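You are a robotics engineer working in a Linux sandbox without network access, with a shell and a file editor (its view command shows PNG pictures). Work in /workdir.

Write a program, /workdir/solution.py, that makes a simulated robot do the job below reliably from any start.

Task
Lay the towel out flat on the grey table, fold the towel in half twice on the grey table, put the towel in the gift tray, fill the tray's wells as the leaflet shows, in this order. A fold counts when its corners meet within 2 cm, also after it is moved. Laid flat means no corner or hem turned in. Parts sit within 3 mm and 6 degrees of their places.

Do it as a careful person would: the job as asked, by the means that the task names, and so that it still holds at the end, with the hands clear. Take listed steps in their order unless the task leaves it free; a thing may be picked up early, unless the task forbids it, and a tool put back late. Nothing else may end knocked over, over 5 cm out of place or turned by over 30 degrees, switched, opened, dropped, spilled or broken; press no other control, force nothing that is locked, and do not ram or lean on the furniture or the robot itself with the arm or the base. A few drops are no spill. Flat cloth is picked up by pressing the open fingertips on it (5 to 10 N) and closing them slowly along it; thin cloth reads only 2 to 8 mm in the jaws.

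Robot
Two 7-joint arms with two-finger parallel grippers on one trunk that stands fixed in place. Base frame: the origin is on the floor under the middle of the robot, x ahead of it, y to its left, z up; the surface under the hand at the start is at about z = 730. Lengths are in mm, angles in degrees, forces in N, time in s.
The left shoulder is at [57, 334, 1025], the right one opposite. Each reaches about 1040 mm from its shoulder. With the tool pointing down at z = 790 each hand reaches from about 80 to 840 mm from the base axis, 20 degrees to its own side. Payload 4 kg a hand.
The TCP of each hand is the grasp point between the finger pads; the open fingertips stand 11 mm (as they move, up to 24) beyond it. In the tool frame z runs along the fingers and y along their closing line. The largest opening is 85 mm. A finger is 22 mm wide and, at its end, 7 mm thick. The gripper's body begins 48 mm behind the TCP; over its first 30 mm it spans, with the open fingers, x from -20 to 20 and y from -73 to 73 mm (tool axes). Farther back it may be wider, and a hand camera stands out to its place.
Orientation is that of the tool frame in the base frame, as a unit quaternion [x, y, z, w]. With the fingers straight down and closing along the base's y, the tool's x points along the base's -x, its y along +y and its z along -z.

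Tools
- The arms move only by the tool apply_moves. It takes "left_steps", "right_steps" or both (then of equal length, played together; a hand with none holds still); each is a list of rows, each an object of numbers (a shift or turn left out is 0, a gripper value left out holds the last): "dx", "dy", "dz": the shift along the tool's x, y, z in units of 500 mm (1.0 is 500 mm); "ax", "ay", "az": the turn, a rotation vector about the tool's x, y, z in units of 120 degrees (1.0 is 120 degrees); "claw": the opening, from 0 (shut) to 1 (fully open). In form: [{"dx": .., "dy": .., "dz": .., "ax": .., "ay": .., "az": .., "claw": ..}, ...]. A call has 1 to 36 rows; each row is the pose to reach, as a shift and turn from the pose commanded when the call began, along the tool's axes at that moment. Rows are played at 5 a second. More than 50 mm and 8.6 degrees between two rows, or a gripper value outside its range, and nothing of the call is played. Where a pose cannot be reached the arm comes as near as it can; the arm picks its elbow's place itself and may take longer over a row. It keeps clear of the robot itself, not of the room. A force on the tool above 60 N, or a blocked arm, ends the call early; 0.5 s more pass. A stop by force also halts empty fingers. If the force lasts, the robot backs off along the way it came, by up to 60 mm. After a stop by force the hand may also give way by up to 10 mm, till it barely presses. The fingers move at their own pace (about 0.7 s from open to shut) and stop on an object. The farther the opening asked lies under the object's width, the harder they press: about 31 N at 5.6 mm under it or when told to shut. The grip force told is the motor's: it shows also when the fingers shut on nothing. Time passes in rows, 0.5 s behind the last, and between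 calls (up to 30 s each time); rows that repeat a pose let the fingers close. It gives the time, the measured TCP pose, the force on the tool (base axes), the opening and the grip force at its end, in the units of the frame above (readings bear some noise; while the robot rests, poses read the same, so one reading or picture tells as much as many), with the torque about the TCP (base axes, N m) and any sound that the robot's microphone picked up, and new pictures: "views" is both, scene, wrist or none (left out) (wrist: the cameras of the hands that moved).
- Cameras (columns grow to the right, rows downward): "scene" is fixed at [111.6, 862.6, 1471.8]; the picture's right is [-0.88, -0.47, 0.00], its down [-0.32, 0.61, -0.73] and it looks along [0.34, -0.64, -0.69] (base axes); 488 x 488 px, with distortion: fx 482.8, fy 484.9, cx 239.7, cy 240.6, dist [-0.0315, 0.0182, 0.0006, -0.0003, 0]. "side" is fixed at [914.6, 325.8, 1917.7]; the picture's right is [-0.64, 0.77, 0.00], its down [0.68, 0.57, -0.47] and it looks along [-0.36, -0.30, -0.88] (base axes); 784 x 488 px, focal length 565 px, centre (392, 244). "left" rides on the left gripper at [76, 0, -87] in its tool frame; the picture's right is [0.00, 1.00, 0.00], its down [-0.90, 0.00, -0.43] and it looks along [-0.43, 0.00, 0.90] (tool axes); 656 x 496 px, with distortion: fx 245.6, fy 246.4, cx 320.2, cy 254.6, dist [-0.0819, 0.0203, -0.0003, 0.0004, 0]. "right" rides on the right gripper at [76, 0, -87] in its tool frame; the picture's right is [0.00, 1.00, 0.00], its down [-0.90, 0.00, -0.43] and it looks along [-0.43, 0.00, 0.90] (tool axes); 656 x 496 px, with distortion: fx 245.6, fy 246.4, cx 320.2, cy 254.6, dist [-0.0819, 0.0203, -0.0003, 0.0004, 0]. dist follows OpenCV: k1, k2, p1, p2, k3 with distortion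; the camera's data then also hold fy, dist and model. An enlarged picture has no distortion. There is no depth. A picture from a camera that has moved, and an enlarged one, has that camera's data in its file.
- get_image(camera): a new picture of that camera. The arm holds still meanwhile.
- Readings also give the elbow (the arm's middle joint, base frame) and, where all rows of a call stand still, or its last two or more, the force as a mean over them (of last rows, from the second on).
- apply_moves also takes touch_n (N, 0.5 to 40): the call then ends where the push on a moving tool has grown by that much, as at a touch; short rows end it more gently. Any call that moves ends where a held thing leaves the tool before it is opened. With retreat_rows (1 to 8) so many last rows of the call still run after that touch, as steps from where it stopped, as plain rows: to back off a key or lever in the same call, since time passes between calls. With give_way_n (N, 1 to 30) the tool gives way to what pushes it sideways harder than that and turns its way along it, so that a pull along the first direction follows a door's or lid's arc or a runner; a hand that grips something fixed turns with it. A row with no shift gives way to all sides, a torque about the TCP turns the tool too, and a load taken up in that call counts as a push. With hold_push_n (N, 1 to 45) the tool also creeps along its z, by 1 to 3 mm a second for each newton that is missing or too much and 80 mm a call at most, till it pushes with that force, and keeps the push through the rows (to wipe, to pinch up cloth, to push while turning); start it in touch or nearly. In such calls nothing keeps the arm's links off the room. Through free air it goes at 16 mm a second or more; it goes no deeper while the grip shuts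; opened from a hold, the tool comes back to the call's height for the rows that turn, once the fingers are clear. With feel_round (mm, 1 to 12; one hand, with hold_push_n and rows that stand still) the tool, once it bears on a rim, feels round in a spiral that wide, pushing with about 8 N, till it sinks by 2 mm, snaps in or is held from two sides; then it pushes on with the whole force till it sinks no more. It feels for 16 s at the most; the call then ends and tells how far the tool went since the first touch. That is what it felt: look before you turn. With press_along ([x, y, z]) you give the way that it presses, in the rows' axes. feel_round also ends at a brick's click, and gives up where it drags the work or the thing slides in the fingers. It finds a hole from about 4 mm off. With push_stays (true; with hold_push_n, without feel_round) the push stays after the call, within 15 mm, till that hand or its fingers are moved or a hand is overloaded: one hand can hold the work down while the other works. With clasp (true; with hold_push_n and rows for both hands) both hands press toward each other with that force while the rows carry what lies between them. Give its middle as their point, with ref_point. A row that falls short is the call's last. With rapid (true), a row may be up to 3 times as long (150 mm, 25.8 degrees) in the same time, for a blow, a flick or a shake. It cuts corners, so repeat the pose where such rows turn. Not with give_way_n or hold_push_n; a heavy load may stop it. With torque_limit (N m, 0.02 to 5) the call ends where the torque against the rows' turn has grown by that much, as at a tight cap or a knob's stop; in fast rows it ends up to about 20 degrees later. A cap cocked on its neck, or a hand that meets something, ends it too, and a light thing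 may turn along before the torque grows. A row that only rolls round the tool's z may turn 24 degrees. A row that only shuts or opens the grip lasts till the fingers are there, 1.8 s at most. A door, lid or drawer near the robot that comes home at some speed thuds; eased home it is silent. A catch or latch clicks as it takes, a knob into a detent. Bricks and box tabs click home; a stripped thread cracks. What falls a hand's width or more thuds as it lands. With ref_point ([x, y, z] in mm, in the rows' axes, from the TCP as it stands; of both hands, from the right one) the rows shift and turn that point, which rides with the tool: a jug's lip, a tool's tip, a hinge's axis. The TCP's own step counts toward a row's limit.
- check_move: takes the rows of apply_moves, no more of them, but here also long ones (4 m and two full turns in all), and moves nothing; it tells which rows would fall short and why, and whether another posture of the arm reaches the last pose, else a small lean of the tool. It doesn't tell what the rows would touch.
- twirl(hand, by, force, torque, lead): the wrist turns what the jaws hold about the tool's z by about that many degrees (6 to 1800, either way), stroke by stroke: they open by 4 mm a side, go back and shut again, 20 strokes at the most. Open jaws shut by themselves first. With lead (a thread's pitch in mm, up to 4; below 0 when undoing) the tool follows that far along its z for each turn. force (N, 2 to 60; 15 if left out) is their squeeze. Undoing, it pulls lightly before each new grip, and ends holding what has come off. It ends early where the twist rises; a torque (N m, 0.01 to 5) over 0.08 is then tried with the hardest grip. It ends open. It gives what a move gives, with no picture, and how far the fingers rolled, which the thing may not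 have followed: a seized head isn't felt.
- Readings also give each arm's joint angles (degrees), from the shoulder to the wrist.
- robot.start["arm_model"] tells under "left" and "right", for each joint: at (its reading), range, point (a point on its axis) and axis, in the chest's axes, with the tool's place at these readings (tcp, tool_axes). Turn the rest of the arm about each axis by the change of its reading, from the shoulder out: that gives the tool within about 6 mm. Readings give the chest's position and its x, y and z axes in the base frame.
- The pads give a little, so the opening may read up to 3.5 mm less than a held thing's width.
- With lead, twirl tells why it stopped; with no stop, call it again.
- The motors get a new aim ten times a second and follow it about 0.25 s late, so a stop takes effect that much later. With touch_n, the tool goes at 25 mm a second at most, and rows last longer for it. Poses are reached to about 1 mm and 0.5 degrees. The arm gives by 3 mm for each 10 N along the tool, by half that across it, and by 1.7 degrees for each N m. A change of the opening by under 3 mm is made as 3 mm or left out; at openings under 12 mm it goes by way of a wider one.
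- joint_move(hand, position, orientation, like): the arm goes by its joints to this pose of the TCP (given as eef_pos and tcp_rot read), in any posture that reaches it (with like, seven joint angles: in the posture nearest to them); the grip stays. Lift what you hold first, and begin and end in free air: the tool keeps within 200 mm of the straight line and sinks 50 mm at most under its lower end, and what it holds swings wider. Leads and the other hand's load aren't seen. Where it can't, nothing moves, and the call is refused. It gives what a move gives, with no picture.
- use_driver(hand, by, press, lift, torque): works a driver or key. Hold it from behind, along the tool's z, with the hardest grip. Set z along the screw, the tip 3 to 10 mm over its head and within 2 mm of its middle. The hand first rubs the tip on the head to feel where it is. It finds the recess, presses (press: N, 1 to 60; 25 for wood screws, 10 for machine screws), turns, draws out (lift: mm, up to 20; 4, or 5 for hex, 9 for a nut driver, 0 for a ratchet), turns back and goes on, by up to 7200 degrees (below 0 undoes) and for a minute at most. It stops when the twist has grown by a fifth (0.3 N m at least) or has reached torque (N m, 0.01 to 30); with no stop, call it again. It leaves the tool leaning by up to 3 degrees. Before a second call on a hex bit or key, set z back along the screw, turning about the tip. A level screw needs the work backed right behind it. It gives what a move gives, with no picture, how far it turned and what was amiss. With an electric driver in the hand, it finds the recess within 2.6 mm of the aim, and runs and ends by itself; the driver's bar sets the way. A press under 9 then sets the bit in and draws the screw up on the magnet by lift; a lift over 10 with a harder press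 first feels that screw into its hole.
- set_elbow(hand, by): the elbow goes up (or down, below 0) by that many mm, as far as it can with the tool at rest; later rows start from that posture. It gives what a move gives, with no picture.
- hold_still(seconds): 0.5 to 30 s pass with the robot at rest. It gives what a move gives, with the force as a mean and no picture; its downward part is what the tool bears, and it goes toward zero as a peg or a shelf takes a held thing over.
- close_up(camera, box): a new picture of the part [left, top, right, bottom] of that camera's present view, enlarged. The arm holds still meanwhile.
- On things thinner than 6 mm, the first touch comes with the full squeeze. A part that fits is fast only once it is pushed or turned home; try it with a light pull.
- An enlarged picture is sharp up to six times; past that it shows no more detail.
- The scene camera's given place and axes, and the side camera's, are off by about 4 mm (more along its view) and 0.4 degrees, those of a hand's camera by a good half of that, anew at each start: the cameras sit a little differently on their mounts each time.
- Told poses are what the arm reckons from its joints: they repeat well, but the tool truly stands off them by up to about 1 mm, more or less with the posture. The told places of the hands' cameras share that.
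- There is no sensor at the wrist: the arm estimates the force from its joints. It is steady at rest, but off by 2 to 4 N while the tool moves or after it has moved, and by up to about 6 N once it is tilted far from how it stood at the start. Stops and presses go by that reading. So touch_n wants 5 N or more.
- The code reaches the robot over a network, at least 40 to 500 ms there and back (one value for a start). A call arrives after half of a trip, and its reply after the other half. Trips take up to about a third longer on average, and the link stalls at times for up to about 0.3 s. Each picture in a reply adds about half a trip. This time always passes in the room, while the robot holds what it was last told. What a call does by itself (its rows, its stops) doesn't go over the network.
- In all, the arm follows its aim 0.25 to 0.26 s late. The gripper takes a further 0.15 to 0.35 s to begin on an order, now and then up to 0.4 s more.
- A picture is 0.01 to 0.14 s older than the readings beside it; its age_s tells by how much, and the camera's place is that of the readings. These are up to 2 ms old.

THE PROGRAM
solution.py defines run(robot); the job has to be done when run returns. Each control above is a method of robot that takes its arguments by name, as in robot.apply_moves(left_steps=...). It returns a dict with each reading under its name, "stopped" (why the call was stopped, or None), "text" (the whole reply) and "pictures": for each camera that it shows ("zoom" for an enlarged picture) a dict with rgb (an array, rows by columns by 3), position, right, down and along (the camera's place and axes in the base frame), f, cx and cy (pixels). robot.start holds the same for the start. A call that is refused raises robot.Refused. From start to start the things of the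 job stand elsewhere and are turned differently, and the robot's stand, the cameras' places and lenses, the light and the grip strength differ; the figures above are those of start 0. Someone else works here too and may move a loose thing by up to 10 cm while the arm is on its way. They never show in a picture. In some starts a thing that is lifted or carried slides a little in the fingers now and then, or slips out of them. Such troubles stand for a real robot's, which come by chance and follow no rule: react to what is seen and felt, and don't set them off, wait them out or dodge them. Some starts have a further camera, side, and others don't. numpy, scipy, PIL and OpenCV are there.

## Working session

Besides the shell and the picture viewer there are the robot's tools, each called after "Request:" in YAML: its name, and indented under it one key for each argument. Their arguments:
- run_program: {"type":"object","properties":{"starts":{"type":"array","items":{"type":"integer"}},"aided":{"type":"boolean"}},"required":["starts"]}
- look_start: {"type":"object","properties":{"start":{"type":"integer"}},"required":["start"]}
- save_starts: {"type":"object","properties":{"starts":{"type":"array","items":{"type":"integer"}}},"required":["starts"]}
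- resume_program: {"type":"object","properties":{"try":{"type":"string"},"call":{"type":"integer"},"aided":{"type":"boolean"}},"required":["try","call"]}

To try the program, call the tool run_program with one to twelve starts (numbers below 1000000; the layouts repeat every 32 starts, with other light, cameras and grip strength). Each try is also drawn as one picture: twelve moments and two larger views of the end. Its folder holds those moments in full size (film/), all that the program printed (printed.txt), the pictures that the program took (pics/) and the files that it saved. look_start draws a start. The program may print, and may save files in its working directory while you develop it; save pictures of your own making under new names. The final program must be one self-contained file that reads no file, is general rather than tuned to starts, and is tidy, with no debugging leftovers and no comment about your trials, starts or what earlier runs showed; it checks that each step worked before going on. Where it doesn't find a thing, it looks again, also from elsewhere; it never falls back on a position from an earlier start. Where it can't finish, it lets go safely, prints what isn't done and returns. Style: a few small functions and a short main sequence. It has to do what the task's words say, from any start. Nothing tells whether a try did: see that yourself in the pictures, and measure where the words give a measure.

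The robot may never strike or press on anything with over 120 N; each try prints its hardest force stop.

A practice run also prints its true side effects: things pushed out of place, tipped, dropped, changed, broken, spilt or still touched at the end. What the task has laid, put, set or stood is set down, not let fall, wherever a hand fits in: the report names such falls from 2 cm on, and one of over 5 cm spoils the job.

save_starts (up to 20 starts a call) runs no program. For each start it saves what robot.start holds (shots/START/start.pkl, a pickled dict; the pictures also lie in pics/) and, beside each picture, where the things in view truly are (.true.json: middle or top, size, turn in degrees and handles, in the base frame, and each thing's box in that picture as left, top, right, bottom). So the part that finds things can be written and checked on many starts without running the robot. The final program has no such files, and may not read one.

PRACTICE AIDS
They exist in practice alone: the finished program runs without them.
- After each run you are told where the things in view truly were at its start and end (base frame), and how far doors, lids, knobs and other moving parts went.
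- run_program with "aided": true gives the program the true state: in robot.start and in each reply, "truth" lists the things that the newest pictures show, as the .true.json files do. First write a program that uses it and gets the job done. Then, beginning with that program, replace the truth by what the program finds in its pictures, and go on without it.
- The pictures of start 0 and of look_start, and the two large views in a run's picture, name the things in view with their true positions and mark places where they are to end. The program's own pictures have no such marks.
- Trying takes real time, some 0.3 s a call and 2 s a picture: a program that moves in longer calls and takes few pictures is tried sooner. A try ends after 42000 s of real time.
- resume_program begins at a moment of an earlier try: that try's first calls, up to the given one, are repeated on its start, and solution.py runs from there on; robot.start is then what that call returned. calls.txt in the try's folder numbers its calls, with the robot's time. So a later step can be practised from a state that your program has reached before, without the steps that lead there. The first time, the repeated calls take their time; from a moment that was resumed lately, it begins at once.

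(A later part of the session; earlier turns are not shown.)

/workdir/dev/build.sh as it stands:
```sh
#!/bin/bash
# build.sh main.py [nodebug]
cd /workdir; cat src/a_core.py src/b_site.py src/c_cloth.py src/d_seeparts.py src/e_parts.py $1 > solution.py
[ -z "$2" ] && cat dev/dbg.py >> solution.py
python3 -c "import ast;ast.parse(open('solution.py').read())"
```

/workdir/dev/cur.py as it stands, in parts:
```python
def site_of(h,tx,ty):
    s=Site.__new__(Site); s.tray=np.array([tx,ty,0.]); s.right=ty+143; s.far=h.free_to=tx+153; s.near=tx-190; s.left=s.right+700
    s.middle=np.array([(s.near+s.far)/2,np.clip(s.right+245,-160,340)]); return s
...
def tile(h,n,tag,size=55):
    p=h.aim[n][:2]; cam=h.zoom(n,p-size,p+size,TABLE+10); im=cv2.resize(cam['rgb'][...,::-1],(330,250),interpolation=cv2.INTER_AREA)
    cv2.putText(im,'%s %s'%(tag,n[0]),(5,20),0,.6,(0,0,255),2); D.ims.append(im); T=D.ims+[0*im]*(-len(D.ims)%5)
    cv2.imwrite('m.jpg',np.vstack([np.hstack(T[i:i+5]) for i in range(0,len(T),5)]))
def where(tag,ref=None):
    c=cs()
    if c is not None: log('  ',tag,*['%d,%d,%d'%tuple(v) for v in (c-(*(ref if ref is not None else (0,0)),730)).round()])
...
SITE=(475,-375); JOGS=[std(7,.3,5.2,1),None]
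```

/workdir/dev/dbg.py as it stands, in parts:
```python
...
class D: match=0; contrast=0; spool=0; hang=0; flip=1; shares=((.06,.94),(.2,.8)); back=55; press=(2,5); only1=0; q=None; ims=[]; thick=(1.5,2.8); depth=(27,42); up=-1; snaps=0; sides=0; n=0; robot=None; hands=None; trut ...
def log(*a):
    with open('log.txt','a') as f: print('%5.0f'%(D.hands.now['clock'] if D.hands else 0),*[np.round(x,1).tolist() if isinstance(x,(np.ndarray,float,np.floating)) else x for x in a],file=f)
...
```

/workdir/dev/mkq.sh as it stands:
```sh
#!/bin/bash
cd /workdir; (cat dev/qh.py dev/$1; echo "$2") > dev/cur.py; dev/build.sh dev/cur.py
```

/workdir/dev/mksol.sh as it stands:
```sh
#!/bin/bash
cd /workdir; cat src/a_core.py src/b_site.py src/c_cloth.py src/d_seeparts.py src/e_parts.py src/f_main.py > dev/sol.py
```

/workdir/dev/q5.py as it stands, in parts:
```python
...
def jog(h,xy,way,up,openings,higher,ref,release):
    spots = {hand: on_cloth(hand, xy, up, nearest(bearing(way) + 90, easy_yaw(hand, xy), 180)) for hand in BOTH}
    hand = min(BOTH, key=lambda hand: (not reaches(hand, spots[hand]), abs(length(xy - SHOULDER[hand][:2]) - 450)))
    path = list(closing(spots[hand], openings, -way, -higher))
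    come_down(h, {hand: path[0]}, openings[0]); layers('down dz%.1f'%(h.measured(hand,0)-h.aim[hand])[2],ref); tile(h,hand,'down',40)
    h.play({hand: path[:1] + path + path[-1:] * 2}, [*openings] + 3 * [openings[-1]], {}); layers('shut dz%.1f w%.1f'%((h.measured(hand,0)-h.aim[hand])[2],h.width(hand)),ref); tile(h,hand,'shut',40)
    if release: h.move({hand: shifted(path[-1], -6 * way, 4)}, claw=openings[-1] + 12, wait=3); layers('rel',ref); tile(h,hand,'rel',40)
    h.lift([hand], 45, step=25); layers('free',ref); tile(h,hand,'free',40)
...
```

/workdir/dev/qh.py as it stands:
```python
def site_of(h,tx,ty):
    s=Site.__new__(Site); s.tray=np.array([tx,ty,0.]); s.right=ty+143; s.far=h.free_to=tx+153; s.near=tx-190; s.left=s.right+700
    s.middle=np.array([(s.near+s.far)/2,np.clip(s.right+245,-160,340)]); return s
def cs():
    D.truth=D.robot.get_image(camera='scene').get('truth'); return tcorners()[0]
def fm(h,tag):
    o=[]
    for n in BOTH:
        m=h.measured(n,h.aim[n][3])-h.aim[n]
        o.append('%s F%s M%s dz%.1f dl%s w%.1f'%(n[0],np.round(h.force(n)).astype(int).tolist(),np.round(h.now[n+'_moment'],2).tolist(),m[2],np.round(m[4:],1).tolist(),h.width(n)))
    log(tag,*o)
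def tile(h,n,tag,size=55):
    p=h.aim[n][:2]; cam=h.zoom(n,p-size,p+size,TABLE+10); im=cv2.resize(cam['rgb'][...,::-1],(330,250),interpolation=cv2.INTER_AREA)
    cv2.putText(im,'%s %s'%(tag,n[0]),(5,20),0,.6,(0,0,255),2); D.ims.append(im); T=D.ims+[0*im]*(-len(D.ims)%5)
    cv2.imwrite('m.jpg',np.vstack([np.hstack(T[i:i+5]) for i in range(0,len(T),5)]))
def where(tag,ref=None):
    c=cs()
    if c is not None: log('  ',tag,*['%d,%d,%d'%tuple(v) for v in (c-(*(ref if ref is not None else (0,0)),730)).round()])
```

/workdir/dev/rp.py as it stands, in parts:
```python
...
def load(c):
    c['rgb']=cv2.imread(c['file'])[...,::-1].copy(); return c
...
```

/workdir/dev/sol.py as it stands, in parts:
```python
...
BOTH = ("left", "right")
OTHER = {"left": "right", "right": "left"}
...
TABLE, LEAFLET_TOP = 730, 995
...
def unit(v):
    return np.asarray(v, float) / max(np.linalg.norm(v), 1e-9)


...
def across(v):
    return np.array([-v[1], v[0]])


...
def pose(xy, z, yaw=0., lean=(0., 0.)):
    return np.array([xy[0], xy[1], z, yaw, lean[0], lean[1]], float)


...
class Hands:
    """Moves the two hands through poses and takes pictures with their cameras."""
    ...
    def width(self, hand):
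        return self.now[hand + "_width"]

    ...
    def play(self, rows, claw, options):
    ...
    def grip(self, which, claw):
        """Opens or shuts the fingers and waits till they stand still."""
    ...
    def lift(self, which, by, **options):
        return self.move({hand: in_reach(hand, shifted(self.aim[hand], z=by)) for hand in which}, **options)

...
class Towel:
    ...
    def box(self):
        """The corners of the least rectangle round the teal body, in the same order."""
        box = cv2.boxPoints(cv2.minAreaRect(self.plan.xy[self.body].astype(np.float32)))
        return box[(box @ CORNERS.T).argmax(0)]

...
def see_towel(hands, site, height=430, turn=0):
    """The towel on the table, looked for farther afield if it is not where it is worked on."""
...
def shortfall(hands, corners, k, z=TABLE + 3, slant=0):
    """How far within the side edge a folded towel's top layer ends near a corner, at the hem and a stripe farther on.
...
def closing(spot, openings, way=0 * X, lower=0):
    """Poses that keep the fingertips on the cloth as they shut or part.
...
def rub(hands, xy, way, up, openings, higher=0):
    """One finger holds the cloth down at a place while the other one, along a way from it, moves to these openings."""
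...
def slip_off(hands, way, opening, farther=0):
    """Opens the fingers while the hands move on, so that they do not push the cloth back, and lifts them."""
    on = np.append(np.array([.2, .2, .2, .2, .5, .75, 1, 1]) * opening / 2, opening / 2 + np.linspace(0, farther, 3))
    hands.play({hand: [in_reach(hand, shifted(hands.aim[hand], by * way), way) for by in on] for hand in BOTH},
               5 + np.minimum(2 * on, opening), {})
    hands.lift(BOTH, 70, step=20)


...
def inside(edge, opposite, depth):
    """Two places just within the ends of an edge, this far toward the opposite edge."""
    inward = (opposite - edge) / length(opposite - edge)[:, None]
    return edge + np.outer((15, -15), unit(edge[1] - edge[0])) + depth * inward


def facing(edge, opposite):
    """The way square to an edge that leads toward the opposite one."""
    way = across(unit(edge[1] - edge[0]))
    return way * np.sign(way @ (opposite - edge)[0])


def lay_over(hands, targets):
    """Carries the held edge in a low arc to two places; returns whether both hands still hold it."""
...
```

View /workdir/runs/152_start216/m.jpg

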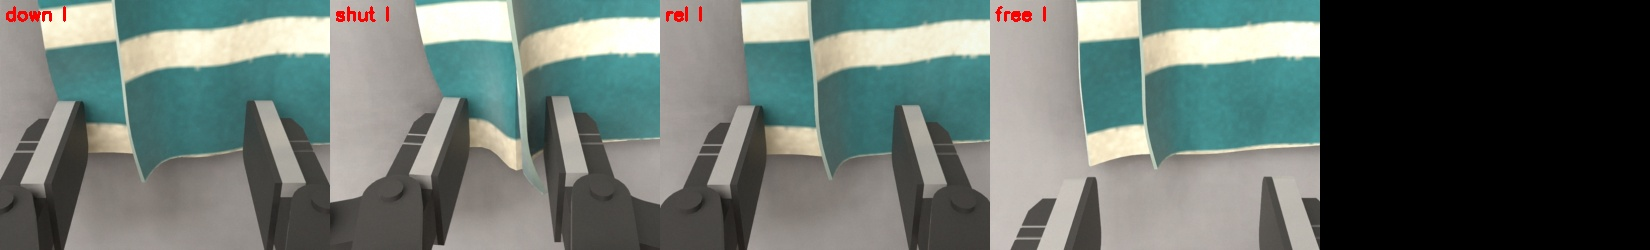

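```bash
cd /workdir; ls runs/152_start216; cat dev/ev.py | head -50; ls runs/146_start21*/
```

```text
calls.txt
film
film.png
log.txt
m.jpg
pics
printed.txt
s01_towel.jpg
s01_towel.pkl
s02_short.pkl
s02_short.png
s03_short.pkl
s03_short.png
solution.py
import sys; sys.path.insert(0,'/workdir/dev')
from rp import *
TR={'210':(375,-475),'212':(425,-325),'213':(375,-375),'214':(475,-275),'215':(425,-525),'216':(475,-375),'217':(475,-375),'218':(425,-325),'219':(475,-375),'220':(475,-275),'221':(475,-275),'222':(375,-425)}
class Fake:
    def look(s,*a,**k): return s.cam
def seqs(run):
    tx,ty=TR[run[-3:]] if run[-3:] in TR else TRAYS[run]
    Z=[c for c in pics(run) if c['kind']=='zoom']; out=[]; prev=None; cur=None
    for c in Z:
        h=c['position'][2]-730; m=centre(c)
        if abs(h-290)<8 and c['position'][1]-m[1]>100 and c['f']>1000:
            if cur is None: cur=[prev]; out.append(cur)
            cur.append(c)
        else: cur=None; prev=c
    res=[]
    for s in out:
        v=load(s[0]); intray=v['position'][2]-730<380
        if intray: mid=centre(v); t=Towel(v,mid-180,mid+180,743)
        else: t=Towel(v,(tx-210,ty+113),(tx+183,ty+693))
        corners=t.box(); F=Fake(); row=[]
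        for c in s[1:]:
            F.cam=load(c); a,b,corner=shortfall(F,corners,3,732+5*intray,.5); row.append((c,a,b,corner,corners.copy())); corners=corners+corner-corners[3]
        res.append((intray,v,t,row))
    return res
if __name__=='__main__':
  for run in sys.argv[1:]:
    rows=[]
    for intray,v,t,row in seqs(run):
        b=t.box(); print(run,'T' if intray else ' ',v['n'],length(b[0]-b[[1,3]]).round(),' '.join('%.0f/%.0f(%+.0f)'%(a,b_,(corner-cs[3])[1]) for c,a,b_,corner,cs in row))
        ims=[]
        for c,a,b_,corner,cs in row:
            im=c['rgb'][...,::-1].copy(); cv2.putText(im,'%d %.0f/%.0f'%(c['n'],a,b_),(10,50),0,1.6,(0,0,255),4); ims.append(cv2.resize(im,(262,198),interpolation=cv2.INTER_AREA))
        rows.append(np.hstack(ims+[np.zeros_like(ims[0])]*(7-len(ims))))
    if rows: cv2.imwrite('dev/ev_%s.jpg'%run[-3:],np.vstack(rows))
runs/146_start210/:
calls.txt
film
film.png
pics
printed.txt
solution.py

runs/146_start212/:
calls.txt
film
film.png
pics
printed.txt
solution.py

runs/146_start213/:
calls.txt
film
film.png
pics
printed.txt
solution.py

runs/146_start214/:
calls.txt
film
film.png
pics
printed.txt
solution.py

runs/146_start215/:
calls.txt
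film
film.png
pics
printed.txt
solution.py

runs/146_start216/:
calls.txt
film
film.png
pics
printed.txt
solution.py

runs/146_start217/:
calls.txt
film
film.png
pics
printed.txt
solution.py

runs/146_start218/:
calls.txt
film
film.png
pics
printed.txt
solution.py

runs/146_start219/:
calls.txt
film
film.png
pics
printed.txt
solution.py
```

```bash
cd /workdir; cat >> dev/q5.py <<'E'
var=lambda pin,up,higher,a,b,rel=0:(lambda h,at,inward,along,short,ref:jog(h,at+pin*inward,inward,up,np.arange(a,b-.1,-3.2),higher,ref,rel))
E
dev/mkq.sh q5.py "SITE=(475,-375); JOGS=[var(7,.3,8.5,62,42),var(7,.3,7,62,42),None]"; dev/mksol.sh; python3 dev/ev.py 146_start2{10,12,13,14,15,16,17,18,19,20,21,22} 2>&1 | cut -c1-150
```

```text
146_start210   400 [202. 149.] 18/24(-3) 10/16(+10) 8/18(+9) 12/20(+1) 6/24(+12) 8/17(+12)
146_start210   595 [198. 147.] 32/24(-0) 22/16(+2) 20/16(+10) 11/10(-5)
146_start210 T 641 [213. 150.] 38/34(+2) 49/48(+19)
146_start210   902 [211. 147.] 34/30(-1) 12/15(+7) 8/13(+10) 12/16(+2) 8/15(+7) 6/16(+9)
146_start210   1270 [201. 149.] 20/31(-2) 13/26(+8) 4/10(+9) 12/16(+4) 10/15(+10) 9/16(+11)
146_start210   1453 [205. 154.] 33/30(-6) 28/28(+15) 24/26(+10) 15/21(+1) 14/24(+12)
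146_start212   177 [201. 151.] 19/22(-3) 13/20(+10) 6/13(+13) 8/16(+0) 4/12(+5)
146_start212 T 234 [200. 143.] 16/16(-2) 10/14(+5) 2/8(+5)
146_start213 T 194 [ 78. 114.] 9/14(+5)
146_start213 T 209 [ 80. 110.] 7/13(+4)
146_start213 T 248 [207. 144.] 4/8(-4)
146_start214   202 [219. 153.] 8/8(-3) 8/10(+0)
146_start214 T 235 [211. 144.] 13/12(-2)
146_start215   179 [208. 156.] 19/22(-12) 8/12(+5) 10/12(-1)
146_start215 T 235 [207. 145.] 13/16(-4) 5/10(+3)
146_start216   212 [211. 151.] 25/22(-4) 22/24(+8) 24/24(+24) 18/22(-4) 18/24(+14)
146_start216   412 [209. 158.] 17/15(-7) 18/12(+8) 18/16(+13) 16/46(-3)
146_start216   684 [198. 150.] 26/38(-3) 14/21(+16) 0/28(+18)
146_start216   1335 [208. 159.] 34/46(-5)
146_start217   234 [209. 146.] 22/18(-0) 18/20(+10) 14/10(+6) 0/8(-2)
146_start217 T 282 [205. 141.] 25/15(+4) 13/6(+5)
146_start218   196 [201. 149.] 22/21(-1) 18/20(+10) 10/16(+11) 12/16(+0) 12/17(+9) 10/18(+5)
146_start218   949 [203. 153.] 33/26(-3) 18/20(+20) 16/24(+14)
146_start219   230 [213. 151.] 26/26(-2) 21/21(+6) 19/21(+16) 15/18(-3) 17/21(+15)
146_start219   973 [211. 151.] 28/32(-7) 16/25(+18) 15/30(+20)
146_start220   224 [211. 150.] 27/26(+0) 18/20(+0) 10/11(+5) 8/10(-2)
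146_start220 T 272 [201. 142.] 12/12(+0)
146_start221   210 [202. 151.] 12/10(-3) 12/14(+1) 9/11(+0)
146_start221 T 249 [199. 143.] 14/13(+2) 10/12(+8)
146_start222   338 [204. 160.] 2/58(-4)
146_start222 T 556 [199. 152.] 14/15(+2) 10/14(+17) 10/14(+0) 6/10(+18)
146_start222   947 [207. 149.] 29/19(-5) 31/17(+5) 26/13(+10) 21/14(-2) 22/16(+11) 22/18(+13)
```

Request:
resume_program:
  try: "146_start216"
  call: 172
  aided: true

```text
start 216: the program ran to its end; ended at 412 s after 30 calls; force stops 0; side effects: none; picture: runs/153_start216/film.png
truly, at the start (base frame, mm): towel middle [549.0, -28.0, 752.0], its own corners [[571.0, 80.0, 731.0], [506.0, -35.0, 731.0], [442.0, -136.0, 731.0], [601.0, 15.0, 731.0]], 21% lying open; grey table top [615.0, -45.0, 730.0], turned -90.0 degrees; gift tray top [475.0, -349.0, 735.0], turned -90.0 degrees; cedar block middle [427.0, 353.0, 752.0], turned -21.0 degrees; cedar block middle [449.0, 283.0, 752.0], turned -99.0 degrees; soap bar middle [493.0, 399.0, 752.0], turned 71.0 degrees; teal mending spool middle [659.0, 214.0, 753.0], turned -62.0 degrees; yellow mending spool middle [347.0, 159.0, 753.0], turned 47.0 degrees; cream mending spool middle [474.0, 211.0, 753.0], turned -58.0 degrees; gift tray leaflet middle [769.0, -184.0, 863.0], turned -99.0 degrees; gift tray middle [475.0, -375.0, 745.0], turned -90.0 degrees
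truly, at the end (base frame, mm): towel middle [476.0, 62.0, 735.0], its own corners [[374.0, 136.0, 739.0], [377.0, 120.0, 745.0], [379.0, 131.0, 731.0], [378.0, 131.0, 736.0]], 26% lying open; grey table top [615.0, -45.0, 730.0], turned -90.0 degrees; gift tray top [475.0, -349.0, 735.0], turned -90.0 degrees; cedar block middle [427.0, 353.0, 752.0], turned -21.0 degrees; cedar block middle [637.0, 387.0, 752.0], turned -87.0 degrees; soap bar middle [493.0, 399.0, 752.0], turned 71.0 degrees; teal mending spool middle [727.0, 237.0, 753.0], turned -59.0 degrees; yellow mending spool middle [352.0, 387.0, 753.0], turned 89.0 degrees; cream mending spool middle [562.0, 357.0, 753.0], turned -39.0 degrees; gift tray middle [475.0, -375.0, 745.0], turned -90.0 degrees; hand wheel middle [350.0, -660.0, 761.0], turned 90.0 degrees; stretcher middle [530.0, -632.0, 747.0], turned 0.0 degrees; loom beam middle [524.0, -690.0, 743.0], turned -90.0 degrees
```

```bash
cd /workdir; cat runs/153*/log.txt
```

```text
  381 s01_towel #3 share 0.26 sides [209, 146, 210, 152] blunt 2 open 0.26 0,-14 -2,5 2,4 2,5 max 24
  384   short s02 3 24/22 true 0,22,16 -1,3,13 2,4,8 2,3,1 max 24
  384    0 2,-3,1 2,-4,8 -2,-3,13 0,-22,16 max 24
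  390    down dz2.5 2,-3,0 1,-3,1 -2,0,1 0,-22,18 max 27
  394    shut dz1.3 w42.4 2,-8,0 2,-9,1 -2,-5,1 0,-22,18 max 24
  395    free 2,-6,1 1,-7,8 -3,-4,11 0,-22,18 max 23
  398   short s03 3 22/22 true 0,21,18 -3,3,11 1,6,8 2,5,1 max 23
  403    down dz2.3 2,-6,0 1,-5,1 -3,-2,1 0,-22,19 max 27
  406    shut dz1.1 w42.4 2,-13,0 1,-13,1 -3,-8,1 0,-16,11 max 13
  408    free 2,-6,1 1,-6,6 -3,-1,9 0,-17,15 max 17
  411   short s04 3 20/18 true 1,17,15 -2,1,9 2,6,6 3,6,1 max 17
  411 END real 96
```

View /workdir/runs/153_start216/m.jpg

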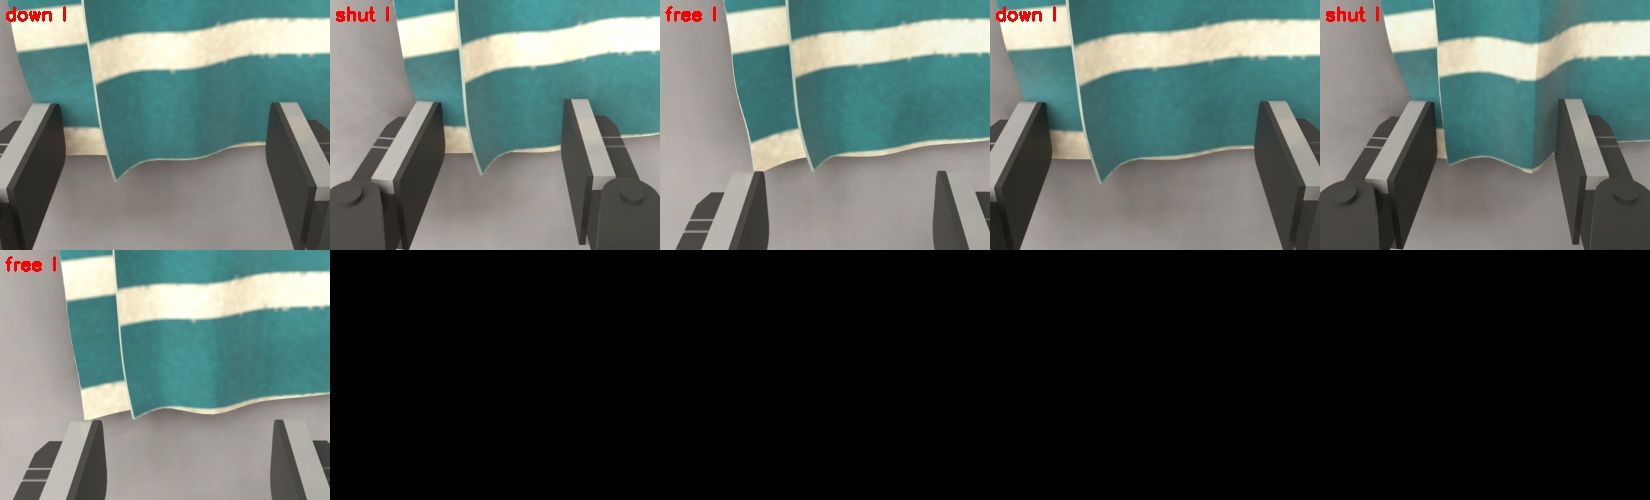

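```bash
cd /workdir; sed -i 's/; tile(h,hand,.down.,40)//; s/; tile(h,hand,.free.,40)//' dev/q5.py; dev/mkq.sh q5.py "SITE=(475,-375); JOGS=[var(7,.3,6.5,72,46)]*3+[None]"
```

```text
(no output)
```

Request:
resume_program:
  try: "146_start216"
  call: 172
  aided: true

```text
start 216: the program ran to its end; ended at 426 s after 36 calls; force stops 0; side effects: none; picture: runs/154_start216/film.png
truly, at the start (base frame, mm): towel middle [549.0, -28.0, 752.0], its own corners [[571.0, 80.0, 731.0], [506.0, -35.0, 731.0], [442.0, -136.0, 731.0], [601.0, 15.0, 731.0]], 21% lying open; grey table top [615.0, -45.0, 730.0], turned -90.0 degrees; gift tray top [475.0, -349.0, 735.0], turned -90.0 degrees; cedar block middle [427.0, 353.0, 752.0], turned -21.0 degrees; cedar block middle [449.0, 283.0, 752.0], turned -99.0 degrees; soap bar middle [493.0, 399.0, 752.0], turned 71.0 degrees; teal mending spool middle [659.0, 214.0, 753.0], turned -62.0 degrees; yellow mending spool middle [347.0, 159.0, 753.0], turned 47.0 degrees; cream mending spool middle [474.0, 211.0, 753.0], turned -58.0 degrees; gift tray leaflet middle [769.0, -184.0, 863.0], turned -99.0 degrees; gift tray middle [475.0, -375.0, 745.0], turned -90.0 degrees
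truly, at the end (base frame, mm): towel middle [473.0, 68.0, 734.0], its own corners [[379.0, 151.0, 741.0], [379.0, 132.0, 747.0], [385.0, 148.0, 731.0], [383.0, 148.0, 737.0]], 26% lying open; grey table top [615.0, -45.0, 730.0], turned -90.0 degrees; gift tray top [475.0, -349.0, 735.0], turned -90.0 degrees; cedar block middle [427.0, 353.0, 752.0], turned -21.0 degrees; cedar block middle [637.0, 387.0, 752.0], turned -87.0 degrees; soap bar middle [493.0, 399.0, 752.0], turned 71.0 degrees; teal mending spool middle [727.0, 237.0, 753.0], turned -59.0 degrees; yellow mending spool middle [352.0, 387.0, 753.0], turned 89.0 degrees; cream mending spool middle [562.0, 357.0, 753.0], turned -39.0 degrees; gift tray middle [475.0, -375.0, 745.0], turned -90.0 degrees; hand wheel middle [350.0, -660.0, 761.0], turned 90.0 degrees; stretcher middle [530.0, -632.0, 747.0], turned 0.0 degrees; loom beam middle [524.0, -690.0, 743.0], turned -90.0 degrees
```

```bash
cd /workdir; tail -n +4 runs/154*/log.txt
```

```text
  390    down dz2.2 3,-3,0 2,-3,1 -1,-1,1 1,-22,18 max 27
  395    shut dz0.5 w46.8 3,-11,0 3,-11,1 -1,-8,1 5,-12,33 max 33
  395   STOP row 2 (left hand): the held thing left the tool at [386.2, 110.3, 799.2] [380.4, -391.8, 1044.4]
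  396    free 8,11,1 7,11,8 3,14,12 3,-5,17 max 23
  400   short s03 3 18/16 true 3,14,17 3,-4,12 7,-1,8 8,-1,1 max 23
  404    down dz2.4 8,11,0 6,12,1 3,15,2 3,-6,20 max 27
  408    shut dz2.1 w45.6 9,4,0 7,5,1 3,8,2 4,-9,28 max 31
  408   STOP row 2 (left hand): the held thing left the tool at [384.0, 117.8, 800.4] [380.4, -391.9, 1044.4]
  410    free 9,11,1 7,11,8 3,14,11 3,-5,17 max 23
  412   short s04 3 18/17 true 3,14,17 3,-4,11 7,-1,8 9,-1,1 max 23
  417    down dz2.4 9,10,0 7,11,1 3,15,2 3,-6,21 max 28
  421    shut dz1.3 w46.8 10,3,0 8,5,1 4,8,2 5,-8,28 max 30
  421   STOP row 2 (left hand): the held thing left the tool at [384.0, 119.6, 799.6] [380.5, -391.8, 1044.4]
  423    free 9,11,1 7,11,7 3,14,11 3,-5,17 max 23
  425   short s05 3 18/18 true 3,14,17 3,-4,11 7,-1,7 9,-1,1 max 23
  425 END real 120
```

```bash
cd /workdir; dev/mkq.sh q5.py "SITE=(475,-375); JOGS=[var(7,.3,7.6,62,40),var(7,.3,7.2,62,40),var(7,.3,6.8,62,40),var(7,.3,7.2,54,32),None]"
```

```text
(no output)
```

Request:
resume_program:
  try: "146_start216"
  call: 172
  aided: true

```text
start 216: the program ran to its end; ended at 436 s after 46 calls; force stops 0; side effects: none; picture: runs/155_start216/film.png
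truly, at the start (base frame, mm): towel middle [549.0, -28.0, 752.0], its own corners [[571.0, 80.0, 731.0], [506.0, -35.0, 731.0], [442.0, -136.0, 731.0], [601.0, 15.0, 731.0]], 21% lying open; grey table top [615.0, -45.0, 730.0], turned -90.0 degrees; gift tray top [475.0, -349.0, 735.0], turned -90.0 degrees; cedar block middle [427.0, 353.0, 752.0], turned -21.0 degrees; cedar block middle [449.0, 283.0, 752.0], turned -99.0 degrees; soap bar middle [493.0, 399.0, 752.0], turned 71.0 degrees; teal mending spool middle [659.0, 214.0, 753.0], turned -62.0 degrees; yellow mending spool middle [347.0, 159.0, 753.0], turned 47.0 degrees; cream mending spool middle [474.0, 211.0, 753.0], turned -58.0 degrees; gift tray leaflet middle [769.0, -184.0, 863.0], turned -99.0 degrees; gift tray middle [475.0, -375.0, 745.0], turned -90.0 degrees
truly, at the end (base frame, mm): towel middle [473.0, 67.0, 735.0], its own corners [[380.0, 151.0, 740.0], [379.0, 132.0, 748.0], [382.0, 142.0, 731.0], [381.0, 144.0, 735.0]], 26% lying open; grey table top [615.0, -45.0, 730.0], turned -90.0 degrees; gift tray top [475.0, -349.0, 735.0], turned -90.0 degrees; cedar block middle [427.0, 353.0, 752.0], turned -21.0 degrees; cedar block middle [637.0, 387.0, 752.0], turned -87.0 degrees; soap bar middle [493.0, 399.0, 752.0], turned 71.0 degrees; teal mending spool middle [727.0, 237.0, 753.0], turned -59.0 degrees; yellow mending spool middle [352.0, 387.0, 753.0], turned 89.0 degrees; cream mending spool middle [562.0, 357.0, 753.0], turned -39.0 degrees; gift tray middle [475.0, -375.0, 745.0], turned -90.0 degrees; hand wheel middle [350.0, -660.0, 761.0], turned 90.0 degrees; stretcher middle [530.0, -632.0, 747.0], turned 0.0 degrees; loom beam middle [524.0, -690.0, 743.0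], turned -90.0 degrees
```

```bash
cd /workdir; tail -n +4 runs/155*/log.txt | cut -c1-110
```

```text
  390    down dz2.5 4,-3,0 3,-3,1 -1,0,1 1,-22,18 max 27
  393    shut dz1.6 w40.8 4,-10,0 3,-10,1 -1,-7,1 1,-23,18 max 23
  395    free 3,-6,1 2,-7,7 -3,-5,11 1,-23,18 max 24
  398   short s03 3 21/22 true 0,21,18 -4,3,11 0,5,7 1,4,1 max 24
  403    down dz2.2 3,-7,0 2,-6,1 -2,-4,1 1,-23,18 max 25
  406    shut dz1.2 w42.0 3,-14,1 2,-14,1 -2,-8,1 2,-17,12 max 14
  408    free 2,-8,1 2,-7,5 -2,-2,9 1,-18,16 max 18
  410   short s04 3 22/20 true 1,18,16 -1,2,9 2,7,5 2,8,1 max 18
  415    down dz1.9 3,-8,0 2,-7,1 -1,-1,0 2,-19,21 max 27
  418    shut dz0.8 w42.0 3,-15,1 2,-14,1 -1,-7,0 5,-20,34 max 36
  420    free 4,-3,1 3,-2,4 1,5,8 2,-14,17 max 21
  423   short s05 3 18/20 true 1,17,17 0,-1,8 2,5,4 3,6,1 max 21
  428    down dz2.4 4,-3,0 3,-2,1 2,5,0 2,-15,20 max 28
  431    shut dz1.4 w34.5 4,-8,0 3,-7,1 2,0,0 5,-12,37 max 39
  433    free 6,5,1 5,7,5 4,14,10 3,-5,18 max 20
  435   short s06 3 19/20 true 3,15,18 4,-3,10 5,3,5 6,5,1 max 20
  435 END real 161
```

```bash
cd /workdir; cat dev/sk3.py | head -60; ls dev/sk*.py; grep -l "true -\?[0-9.]*$" runs/1[1-4]*/log.txt | sed 's/_start.*//' | sort | uniq -c | awk '{printf "%s:%s ",$2,$1}'
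```

```text
import sys,glob,pickle; sys.path.insert(0,'dev')
from sol import *
for n in (11,14,32):
    d=pickle.load(open('runs/118_start35/s%02d_parts.pkl'%n,'rb')); low,high=d['args']
    print(n,[(p.kind,p.xy.round(),round(p.doubt,2),p.size) for p in blocks_in(d['cam'],low,high,d['fallen'])])
    plan=Plan(d['cam'],low,high,TABLE+22,1.5); m=tints(plan.rgb)
    if n==11:
        ims=[plan.rgb[...,::-1]]+[cv2.cvtColor((x*255).astype(np.uint8),cv2.COLOR_GRAY2BGR) for x in ((m[1] > .15) & (m[2] < 0) & (-m[2] < 1.3 * m[1]),m[1]-m[2]>.17)]
        print(m[:,105,70:140:5].round(2)); cv2.imwrite('dev/m.jpg',np.hstack(ims))
out=[]
for f in sorted(glob.glob('runs/118_start*/*_towel.pkl')):
    d=pickle.load(open(f,'rb')); t=[t for t in d['truth'] or [] if t['name']=='towel']
    if not t or t[0]['lies_open']<.96: continue
    T=Towel(d['cam'],*d['args']); q=T.corners(); c=np.array(t[0]['own_corners'])
    out.append('%s:%s '%(f[14:16]+f[17:20],'F' if T.is_oblong(TOWEL,12,20,9) else '-')+' '.join('%d/%d'%(length(T.ring-p).min(),c[length(c[:,:2]-p).argmin(),2]-730) for p in q))
print(' | '.join(out))
dev/sk.py
dev/sk2.py
dev/sk3.py
runs/112:1 runs/118:8 runs/119:1 runs/126:1 runs/127:1 runs/132:1 runs/134:1 runs/135:11 runs/139:9 runs/144:1 runs/145:2 runs/147:1 runs/148:1 
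```

```bash
cd /workdir; cat > dev/st.py <<'E'
import re,glob,sys
for f in sorted(sum([glob.glob('runs/%s_*/log.txt'%r) for r in sys.argv[1:]],[])):
    L=open(f).read().split('\n'); out=[]
    for i,l in enumerate(L):
        if 'C over' in l:
            v=[x for x in L[:i] if 'views' in x and 'true' in x]; p=[x for x in L[:i] if 'pinch' in x][-1]
            m=re.findall(r'\((\d+),-?\d+\) lean \d+ w ([\d.]+)',p); m=sorted(m,key=lambda t:int(t[0]))
            prs=re.search(r'open [\d.]+ (.*) true',v[-1]).group(1) if v else ''
            s=next((x for x in L[i:i+4] if 'short' in x),None)
            out.append('%s s=%s w=%s | %s'%(f[5:8]+f[14:-8],v[-1].split()[-1] if v else '?','/'.join(t[1] for t in m),re.sub(r'.*short s\d+ 3 ','',s) if s else 'NONE'))
    print(*out,sep='\n') if out else 0
E
python3 dev/st.py 135 139 | cut -c1-110
```

```text
13564 s=1.0 w=7.9/7.9 | NONE
13565 s=-1.0 w=4.8/4.8 | NONE
13567 s=3.0 w=3.6/5.0 | NONE
13569 s=-1.0 w=9.6/8.4 | NONE
13571 s=-0.5 w=9.9/6.4 | NONE
13573 s=-0.5 w=7.5/12.5 | NONE
13575 s=-2.0 w=4.1/3.5 | NONE
13578 s=-3.5 w=6.4/4.4 | NONE
13581 s=2.0 w=5.1/5.9 | NONE
13583 s=0.0 w=12.1/7.1 | NONE
13587 s=7.0 w=4.3/5.9 | NONE
139115 s=5.0 w=5.9/3.1 | NONE
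13966 s=-0.5 w=4.1/8.0 | NONE
13968 s=0.5 w=4.0/3.7 | NONE
13972 s=2.5 w=4.1/4.3 | NONE
13974 s=2.5 w=10.8/5.2 | NONE
13976 s=-2.0 w=10.4/5.2 | NONE
13979 s=0.0 w=5.9/4.3 | NONE
13982 s=-1.0 w=3.6/11.1 | NONE
```

```bash
cd /workdir; for r in 139_start115 135_start87; do grep -A9 "C over" runs/$r/log.txt | cut -c1-120 | head -12; done; grep -h -A3 "C over" runs/13[59]_*/log.txt | grep towel | sed 's/.*open 0...//' | cut -c1-60
```

```text
  247   C over 474,220,9 480,218,7 473,173,14 478,173,25 w 3.1 3.1
  252   C off 474,220,6 479,219,5 474,204,20 482,207,17 w 48.8 48.8
  275   C swept 474,219,5 479,218,3 474,208,15 482,208,13 w 79.6 2.7
  278 s17_towel #137 share 0.27 sides [214, 148, 210, 151] blunt 2 open 0.27 -3,-5 5,-5 -3,6 2,5 max 16
  281   short s18 3 16/16 true 3,8,15 11,8,13 3,-2,5 8,-1,3 max 16
  293   short s19 3 16/16 true 4,8,13 14,8,11 6,-3,5 10,-2,4 max 15
  305   short s20 3 15/15 true 16,7,11 4,8,11 7,-5,6 12,-3,4 max 16
  316   short s21 3 10/12 true 10,2,15 3,6,9 5,-5,5 10,-3,4 max 13
  316   even True #159
  321 tray [571.0, -276.3, 0.0] match 1.55 contrast 1.00
  398   C over 323,29,26 310,30,23 309,68,1 335,77,1 w 3.3 3.3
  402   C off 330,52,33 313,80,12 307,66,1 334,76,1 w 48.5 48.5
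  428   C swept 316,62,6 313,82,11 307,66,1 334,75,1 w 3.6 73.9
  436   fold2 True
  436   C crimp 317,62,10 313,80,7 305,62,1 334,74,1 w 3.6 39.6
  440 s37_towel #204 share 0.27 sides [214, 144, 211, 153] blunt 11 open 0.27 0,-8 -4,10 -12,-8 17,4 max 31
  445   short s38 3 [20.5, 20.0] true 10,18,10 5,0,7 -1,19,1 26,4,1
  445   packet False #206
  450 tray [423.2, -525.5, -0.3] match 1.55 contrast 1.00
  467 tray [422.5, -482.7, -0.7] match 1.54 contrast 1.00
 -3,-5 5,-5 -3,6 2,5 max 16
 1,-13 -4,3 1,4 2,5 max 21
 -1,-12 -1,5 -3,1 4,5 max 21
 4,-8 -5,4 -1,4 2,0 max 18
 52,-110 -16,31 -18,40 -17,40 max 166
 -1,-20 -2,8 1,5 3,6 max 32
 -2,-15 -2,2 0,6 5,7 max 28
 -2,-6 -4,3 2,0 4,3 max 18
```

```bash
cd /workdir; for r in 148 149 150 151; do echo == $r; tail -n1 <(grep -h "^SITE" runs/$r*/solution.py); cut -c1-100 runs/$r*/log.txt | grep -v "short\|towel" | head -14; done
```

```text
== 148
SITE=(375,-425)
  281 views #5 [207, 296, 208, 297] open 0.51 -3,-3 -5,0 true 1.5
  281    0 0,-1,1 3,2,6 -11,298,6 -6,298,1
  295   pinch l(287,-174) lean 0 w 8.4 F 4 r(464,-165) lean 0 w 3.1 F 6
  295 p l F[1, -1, 4] M[-0.11, 0.36, 0.08] dz4.7 dl[-0.0, -0.4] w8.4 r F[-2, 0, 6] M[-0.15, -0.34, 0
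  295     0,38,5 2,37,11 -11,294,7 -7,294,1
  297    a w5.5 3.1 -1,49,31 2,48,37 -11,294,7 -7,294,1
  298    a w5.5 3.1 -3,108,80 -1,107,86 -12,294,6 -7,293,1
  300    a w5.5 3.1 -6,191,78 -4,190,84 -12,294,6 -7,293,1
  302    a w5.5 3.1 -9,240,14 -7,240,20 -13,288,6 -8,288,1
  307    off -11,276,20 -11,284,18 -13,289,5 -8,289,1
  332    swept -12,277,16 -12,285,16 -13,287,4 -8,286,1
  332 END real 184
== 149
SITE=(375,-425); STEPS=[up(3),up(5),up(20)]
  285 [287.3, -176.5, 731.2, 3.0, -0.1, 7.9] [465.5, -165.6, 731.3, -176.8, -0.2, 7.9]
  285 p l F[3, 0, 3] M[-0.37, 0.37, 0.09] dz0.0 dl[0.0, 0.0] w10.8 r F[-2, -2, 7] M[0.01, -0.08, 0.1
  285     -12,-6,1 -8,-9,26 -23,251,6 -18,251,1
  287 up3 l F[3, 1, 0] M[-0.35, 0.32, 0.15] dz-2.6 dl[-0.0, 0.2] w10.8 r F[-1, 0, 1] M[0.13, -0.07, 
  287     -13,-4,2 -8,-7,27 -23,251,6 -18,251,1
  288 up5 l F[2, 1, -3] M[-0.36, 0.29, 0.15] dz-3.0 dl[-0.1, 0.2] w10.3 r F[-1, 0, 0] M[0.08, -0.29,
  288     -8,-10,1 -8,-7,31 -23,251,6 -18,251,1
  291 up20 l F[2, 1, -3] M[-0.22, 0.29, 0.03] dz-2.7 dl[-0.1, 0.2] w10.3 r F[0, 2, 0] M[0.0, -0.1, -
  291     2,-43,2 -8,-7,51 -23,251,6 -18,251,1
  291 END real 61
== 150
SITE=(375,-425); NT=3
  285     -12,-6,1 -8,-9,26 -23,251,6 -18,251,1
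  289    off -10,-19,1 -8,-42,5 -24,251,6 -19,250,1
  301 views #11 [206, 275, 208, 290] open 0.49 -2,23 -5,1 true -11.0
  301 sq False
  301 CRASH TypeError("'NoneType' object is not subscriptable") [('run', 1759), ('run', 1592)]
  301 END real 27
== 151
SITE=(375,-425); NT=3; BACK=((0,35),(-5,25),(0,12))
  285     -12,-6,1 -8,-9,26 -23,251,6 -18,251,1
  291    off -4,-43,2 -8,-40,11 -23,251,6 -18,251,1
  303 views #12 [207, 285, 208, 292] open 0.50 4,-3 -5,0 true 1.5
  331 views #25 [206, 285, 206, 298] open 0.50 0,2 -13,-9 true -5.5
  359 views #38 [207, 291, 207, 294] open 0.50 2,-1 -11,-7 true -3.0
  367 sq True
  382   pinch l(282,-170) lean 0 w 9.6 F 6 r(459,-161) lean 0 w 4.3 F 13
  382     -11,0,1 -15,0,6 -30,244,7 -19,251,1
  388    off -10,-26,4 -16,-24,5 -26,242,7 -16,248,1
  400 views #58 [207, 277, 207, 280] open 0.47 6,-2 -10,-6 true -2.0
  400 sq False
  400 CRASH TypeError("'NoneType' object is not subscriptable") [('run', 1761), ('run', 1595)]
  400 END real 205
```

```bash
cd /workdir; cat > dev/q6.py <<'E'
def regrip(h,n,top,lower,dz=0,dy=0):
    """open to top with the inner finger at rest, and shut again"""
    spot=D.spot+pose((0,dy),dz); ops=np.r_[np.linspace(12,top,max(2,int((top-12)/4)+1)),np.linspace(top,0,top//4+1)]
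    h.play({n:list(closing(spot,ops,Y,lower))},ops,{}); h.grip([n],0)
def run(robot):
    h=Hands(robot); site=site_of(h,*SITE); D.folding=1; near=min(BOTH,key=lambda n:h.aim[n][0]); ref=h.aim[near][:2].copy()
    p=h.aim[near]; D.spot=pose(p[:2],TABLE-1,p[3]); where('w%.1f'%h.width(near),ref); tile(h,near,'0',30)
    for a in RE:
        regrip(h,near,*a); where('%s w%.1f'%(a,h.width(near)),ref); tile(h,near,'r',30)
        if h.width(near)<8.8: break
    h.lift(BOTH,35,step=12); where('up w%.1f'%h.width(near),ref)
E
dev/mkq.sh q6.py "SITE=(375,-425); RE=[(20,2.8),(30,2.8),(44,2.8),(58,2.8)]"
```

```text
(no output)
```

Request:
resume_program:
  try: "146_start222"
  call: 136
  aided: true

```text
start 222: the program ran to its end; ended at 298 s after 15 calls; force stops 0; side effects: guest towel is still touched; picture: runs/156_start222/film.png
truly, at the start (base frame, mm): towel middle [445.0, 4.0, 753.0], its own corners [[409.0, 100.0, 731.0], [420.0, -21.0, 731.0], [408.0, -119.0, 735.0], [454.0, 58.0, 731.0]], 19% lying open; grey table top [515.0, -95.0, 730.0], turned -90.0 degrees; gift tray top [375.0, -399.0, 735.0], turned -90.0 degrees; cedar block middle [341.0, 152.0, 752.0], turned 7.0 degrees; cedar block middle [535.0, 289.0, 752.0], turned -133.0 degrees; soap bar middle [258.0, 222.0, 752.0], turned 177.0 degrees; teal mending spool middle [291.0, 344.0, 753.0], turned 41.0 degrees; yellow mending spool middle [474.0, 336.0, 753.0], turned 19.0 degrees; cream mending spool middle [629.0, 213.0, 753.0], turned -144.0 degrees; gift tray leaflet middle [685.0, -305.0, 863.0], turned -77.0 degrees; gift tray middle [375.0, -425.0, 745.0], turned -90.0 degrees
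truly, at the end (base frame, mm): towel middle [369.0, -66.0, 741.0], its own corners [[280.0, -177.0, 763.0], [287.0, -182.0, 801.0], [262.0, 73.0, 736.0], [267.0, 72.0, 731.0]], 45% lying open; grey table top [515.0, -95.0, 730.0], turned -90.0 degrees; gift tray top [375.0, -399.0, 735.0], turned -90.0 degrees; cedar block middle [369.0, 311.0, 752.0], turned 34.0 degrees; cedar block middle [535.0, 289.0, 752.0], turned -133.0 degrees; soap bar middle [550.0, 368.0, 752.0], turned -151.0 degrees; teal mending spool middle [291.0, 344.0, 753.0], turned 41.0 degrees; yellow mending spool middle [474.0, 336.0, 753.0], turned 19.0 degrees; cream mending spool middle [629.0, 213.0, 753.0], turned -144.0 degrees; gift tray leaflet middle [685.0, -305.0, 863.0], turned -77.0 degrees; gift tray middle [375.0, -425.0, 745.0], turned -90.0 degrees
```

```bash
cd /workdir; cut -c1-110 runs/156*/log.txt
```

```text
  285    w10.8 -12,-6,1 -8,-9,26 -23,251,6 -18,251,1
  290    (20, 2.8) w11.3 -10,-7,0 -8,-10,25 -23,251,6 -18,251,1
  295    (30, 2.8) w6.5 -7,-6,5 0,-9,41 -25,250,6 -20,250,1
  297    up w3.1 -7,0,33 0,-5,71 -25,250,6 -20,249,1
  297 END real 93
```

View /workdir/runs/156_start222/m.jpg

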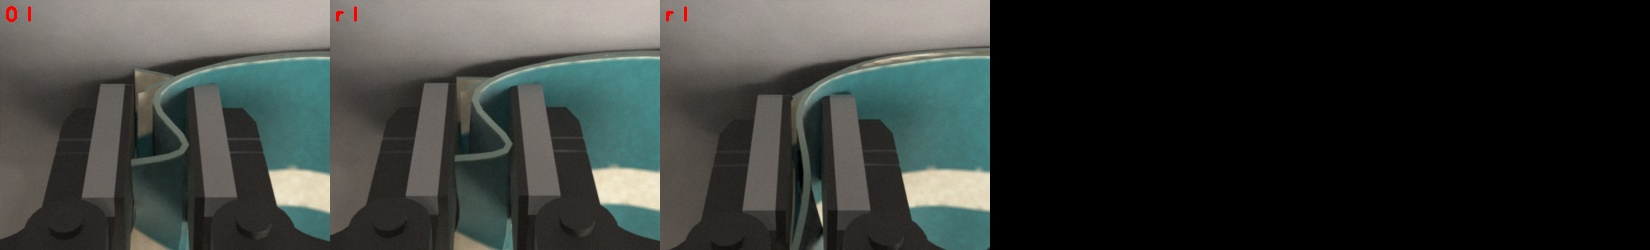

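```bash
cd /workdir; cat > dev/q7.py <<'E'
def regrip(h,n,top,lower,dz=0,dy=0):
    spot=D.spot+pose((0,dy),dz); ops=np.r_[np.linspace(12,top,max(2,int((top-12)/4)+1)),np.linspace(top,0,top//4+1)]
    h.play({n:list(closing(spot,ops,Y,lower))},ops,{}); h.grip([n],0)
def run(robot):
    h=Hands(robot); site=site_of(h,*SITE); D.folding=1; near=min(BOTH,key=lambda n:h.aim[n][0]); ref=h.aim[near][:2].copy()
    p=h.aim[near]; D.spot=pose(p[:2],TABLE-1,p[3])
    for a in RE:
        regrip(h,near,*a); where('%s w%.1f'%(a,h.width(near)),ref); tile(h,near,'r',30)
        if h.width(near)<8.8: break
    edge=np.array([ref-(15,45),h.aim[OTHER[near]][:2]+(15,-45)]); goal=edge+296*across(unit(edge[1]-edge[0])); way=-facing(goal,edge)
    lay_over(h,inside(goal,edge,DEPTH)); tile(h,near,'over',40); slip_off(h,way,44,24); where('off',ref); tile(h,near,'off',50)
    for xy in inside(goal, edge, 60)[::-1]: rub(h, xy, way, 2, range(4, 80, 5), 3)
    where('swept',ref)
    t=see_towel(h,site); shortfall(h,t.box(),3,TABLE+2,.5)
E
dev/mkq.sh q7.py "SITE=(375,-425); RE=[(32,2.8),(44,2.8),(58,2.8)]; DEPTH=49"
```

```text
(no output)
```

Request:
resume_program:
  try: "146_start222"
  call: 136
  aided: true

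```text
start 222: the program ran to its end; ended at 339 s after 31 calls; force stops 0; side effects: none; picture: runs/157_start222/film.png
truly, at the start (base frame, mm): towel middle [445.0, 4.0, 753.0], its own corners [[409.0, 100.0, 731.0], [420.0, -21.0, 731.0], [408.0, -119.0, 735.0], [454.0, 58.0, 731.0]], 19% lying open; grey table top [515.0, -95.0, 730.0], turned -90.0 degrees; gift tray top [375.0, -399.0, 735.0], turned -90.0 degrees; cedar block middle [341.0, 152.0, 752.0], turned 7.0 degrees; cedar block middle [535.0, 289.0, 752.0], turned -133.0 degrees; soap bar middle [258.0, 222.0, 752.0], turned 177.0 degrees; teal mending spool middle [291.0, 344.0, 753.0], turned 41.0 degrees; yellow mending spool middle [474.0, 336.0, 753.0], turned 19.0 degrees; cream mending spool middle [629.0, 213.0, 753.0], turned -144.0 degrees; gift tray leaflet middle [685.0, -305.0, 863.0], turned -77.0 degrees; gift tray middle [375.0, -425.0, 745.0], turned -90.0 degrees
truly, at the end (base frame, mm): towel middle [363.0, 24.0, 734.0], its own corners [[259.0, 87.0, 737.0], [259.0, 95.0, 738.0], [262.0, 83.0, 733.0], [267.0, 82.0, 731.0]], 27% lying open; grey table top [515.0, -95.0, 730.0], turned -90.0 degrees; gift tray top [375.0, -399.0, 735.0], turned -90.0 degrees; cedar block middle [369.0, 311.0, 752.0], turned 34.0 degrees; cedar block middle [535.0, 289.0, 752.0], turned -133.0 degrees; soap bar middle [550.0, 368.0, 752.0], turned -151.0 degrees; teal mending spool middle [291.0, 344.0, 753.0], turned 41.0 degrees; yellow mending spool middle [474.0, 336.0, 753.0], turned 19.0 degrees; cream mending spool middle [629.0, 213.0, 753.0], turned -144.0 degrees; gift tray leaflet middle [685.0, -305.0, 863.0], turned -77.0 degrees; gift tray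 middle [375.0, -425.0, 745.0], turned -90.0 degrees
```

```bash
cd /workdir; cut -c1-130 runs/157*/log.txt
```

```text
  291    (32, 2.8) w9.6 -9,-6,2 -5,-9,32 -24,251,6 -19,250,1
  298    (44, 2.8) w3.6 3,-4,2 -6,0,6 -27,249,6 -22,249,1
  303   C over 273,20,10 266,26,12 268,79,6 272,78,1 w 3.6 3.6
  307    off -20,205,12 -27,263,18 -25,259,3 -20,258,1
  320   STOP row 2 (left hand): the held thing left the tool at [450.7, 65.1, 788.6] [379.9, -393.7, 1041.2]
  332   STOP row 2 (right hand): the held thing left the tool at [379.8, 436.9, 1044.2] [271.4, 54.3, 790.3]
  333    swept -28,264,7 -28,272,8 -25,260,3 -20,259,1
  335 s01_towel #29 share 0.27 sides [206, 155, 214, 146] blunt 9 open 0.27 -3,8 -3,0 0,-4 5,-5 max 16
  339   short s02 3 8/29 true -5,-4,8 -5,3,7 -3,7,3 1,9,1 max 16
  339 END real 203
```

```bash
cd /workdir/runs/157_start222; python3 -c "
import cv2,numpy as np,pickle
a=cv2.imread('m.jpg'); b=pickle.load(open('s02_short.pkl','rb'))['cam']['rgb'][...,::-1]; b=cv2.resize(b,(330,250)); c=cv2.imread('s01_towel.jpg'); c=cv2.resize(c,(330*c.shape[1]//c.shape[0]*250//330,250))
cv2.imwrite('/workdir/dev/m.jpg',np.hstack([a[:250,:1320],b,c]))"
```

```text
(no output)
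```

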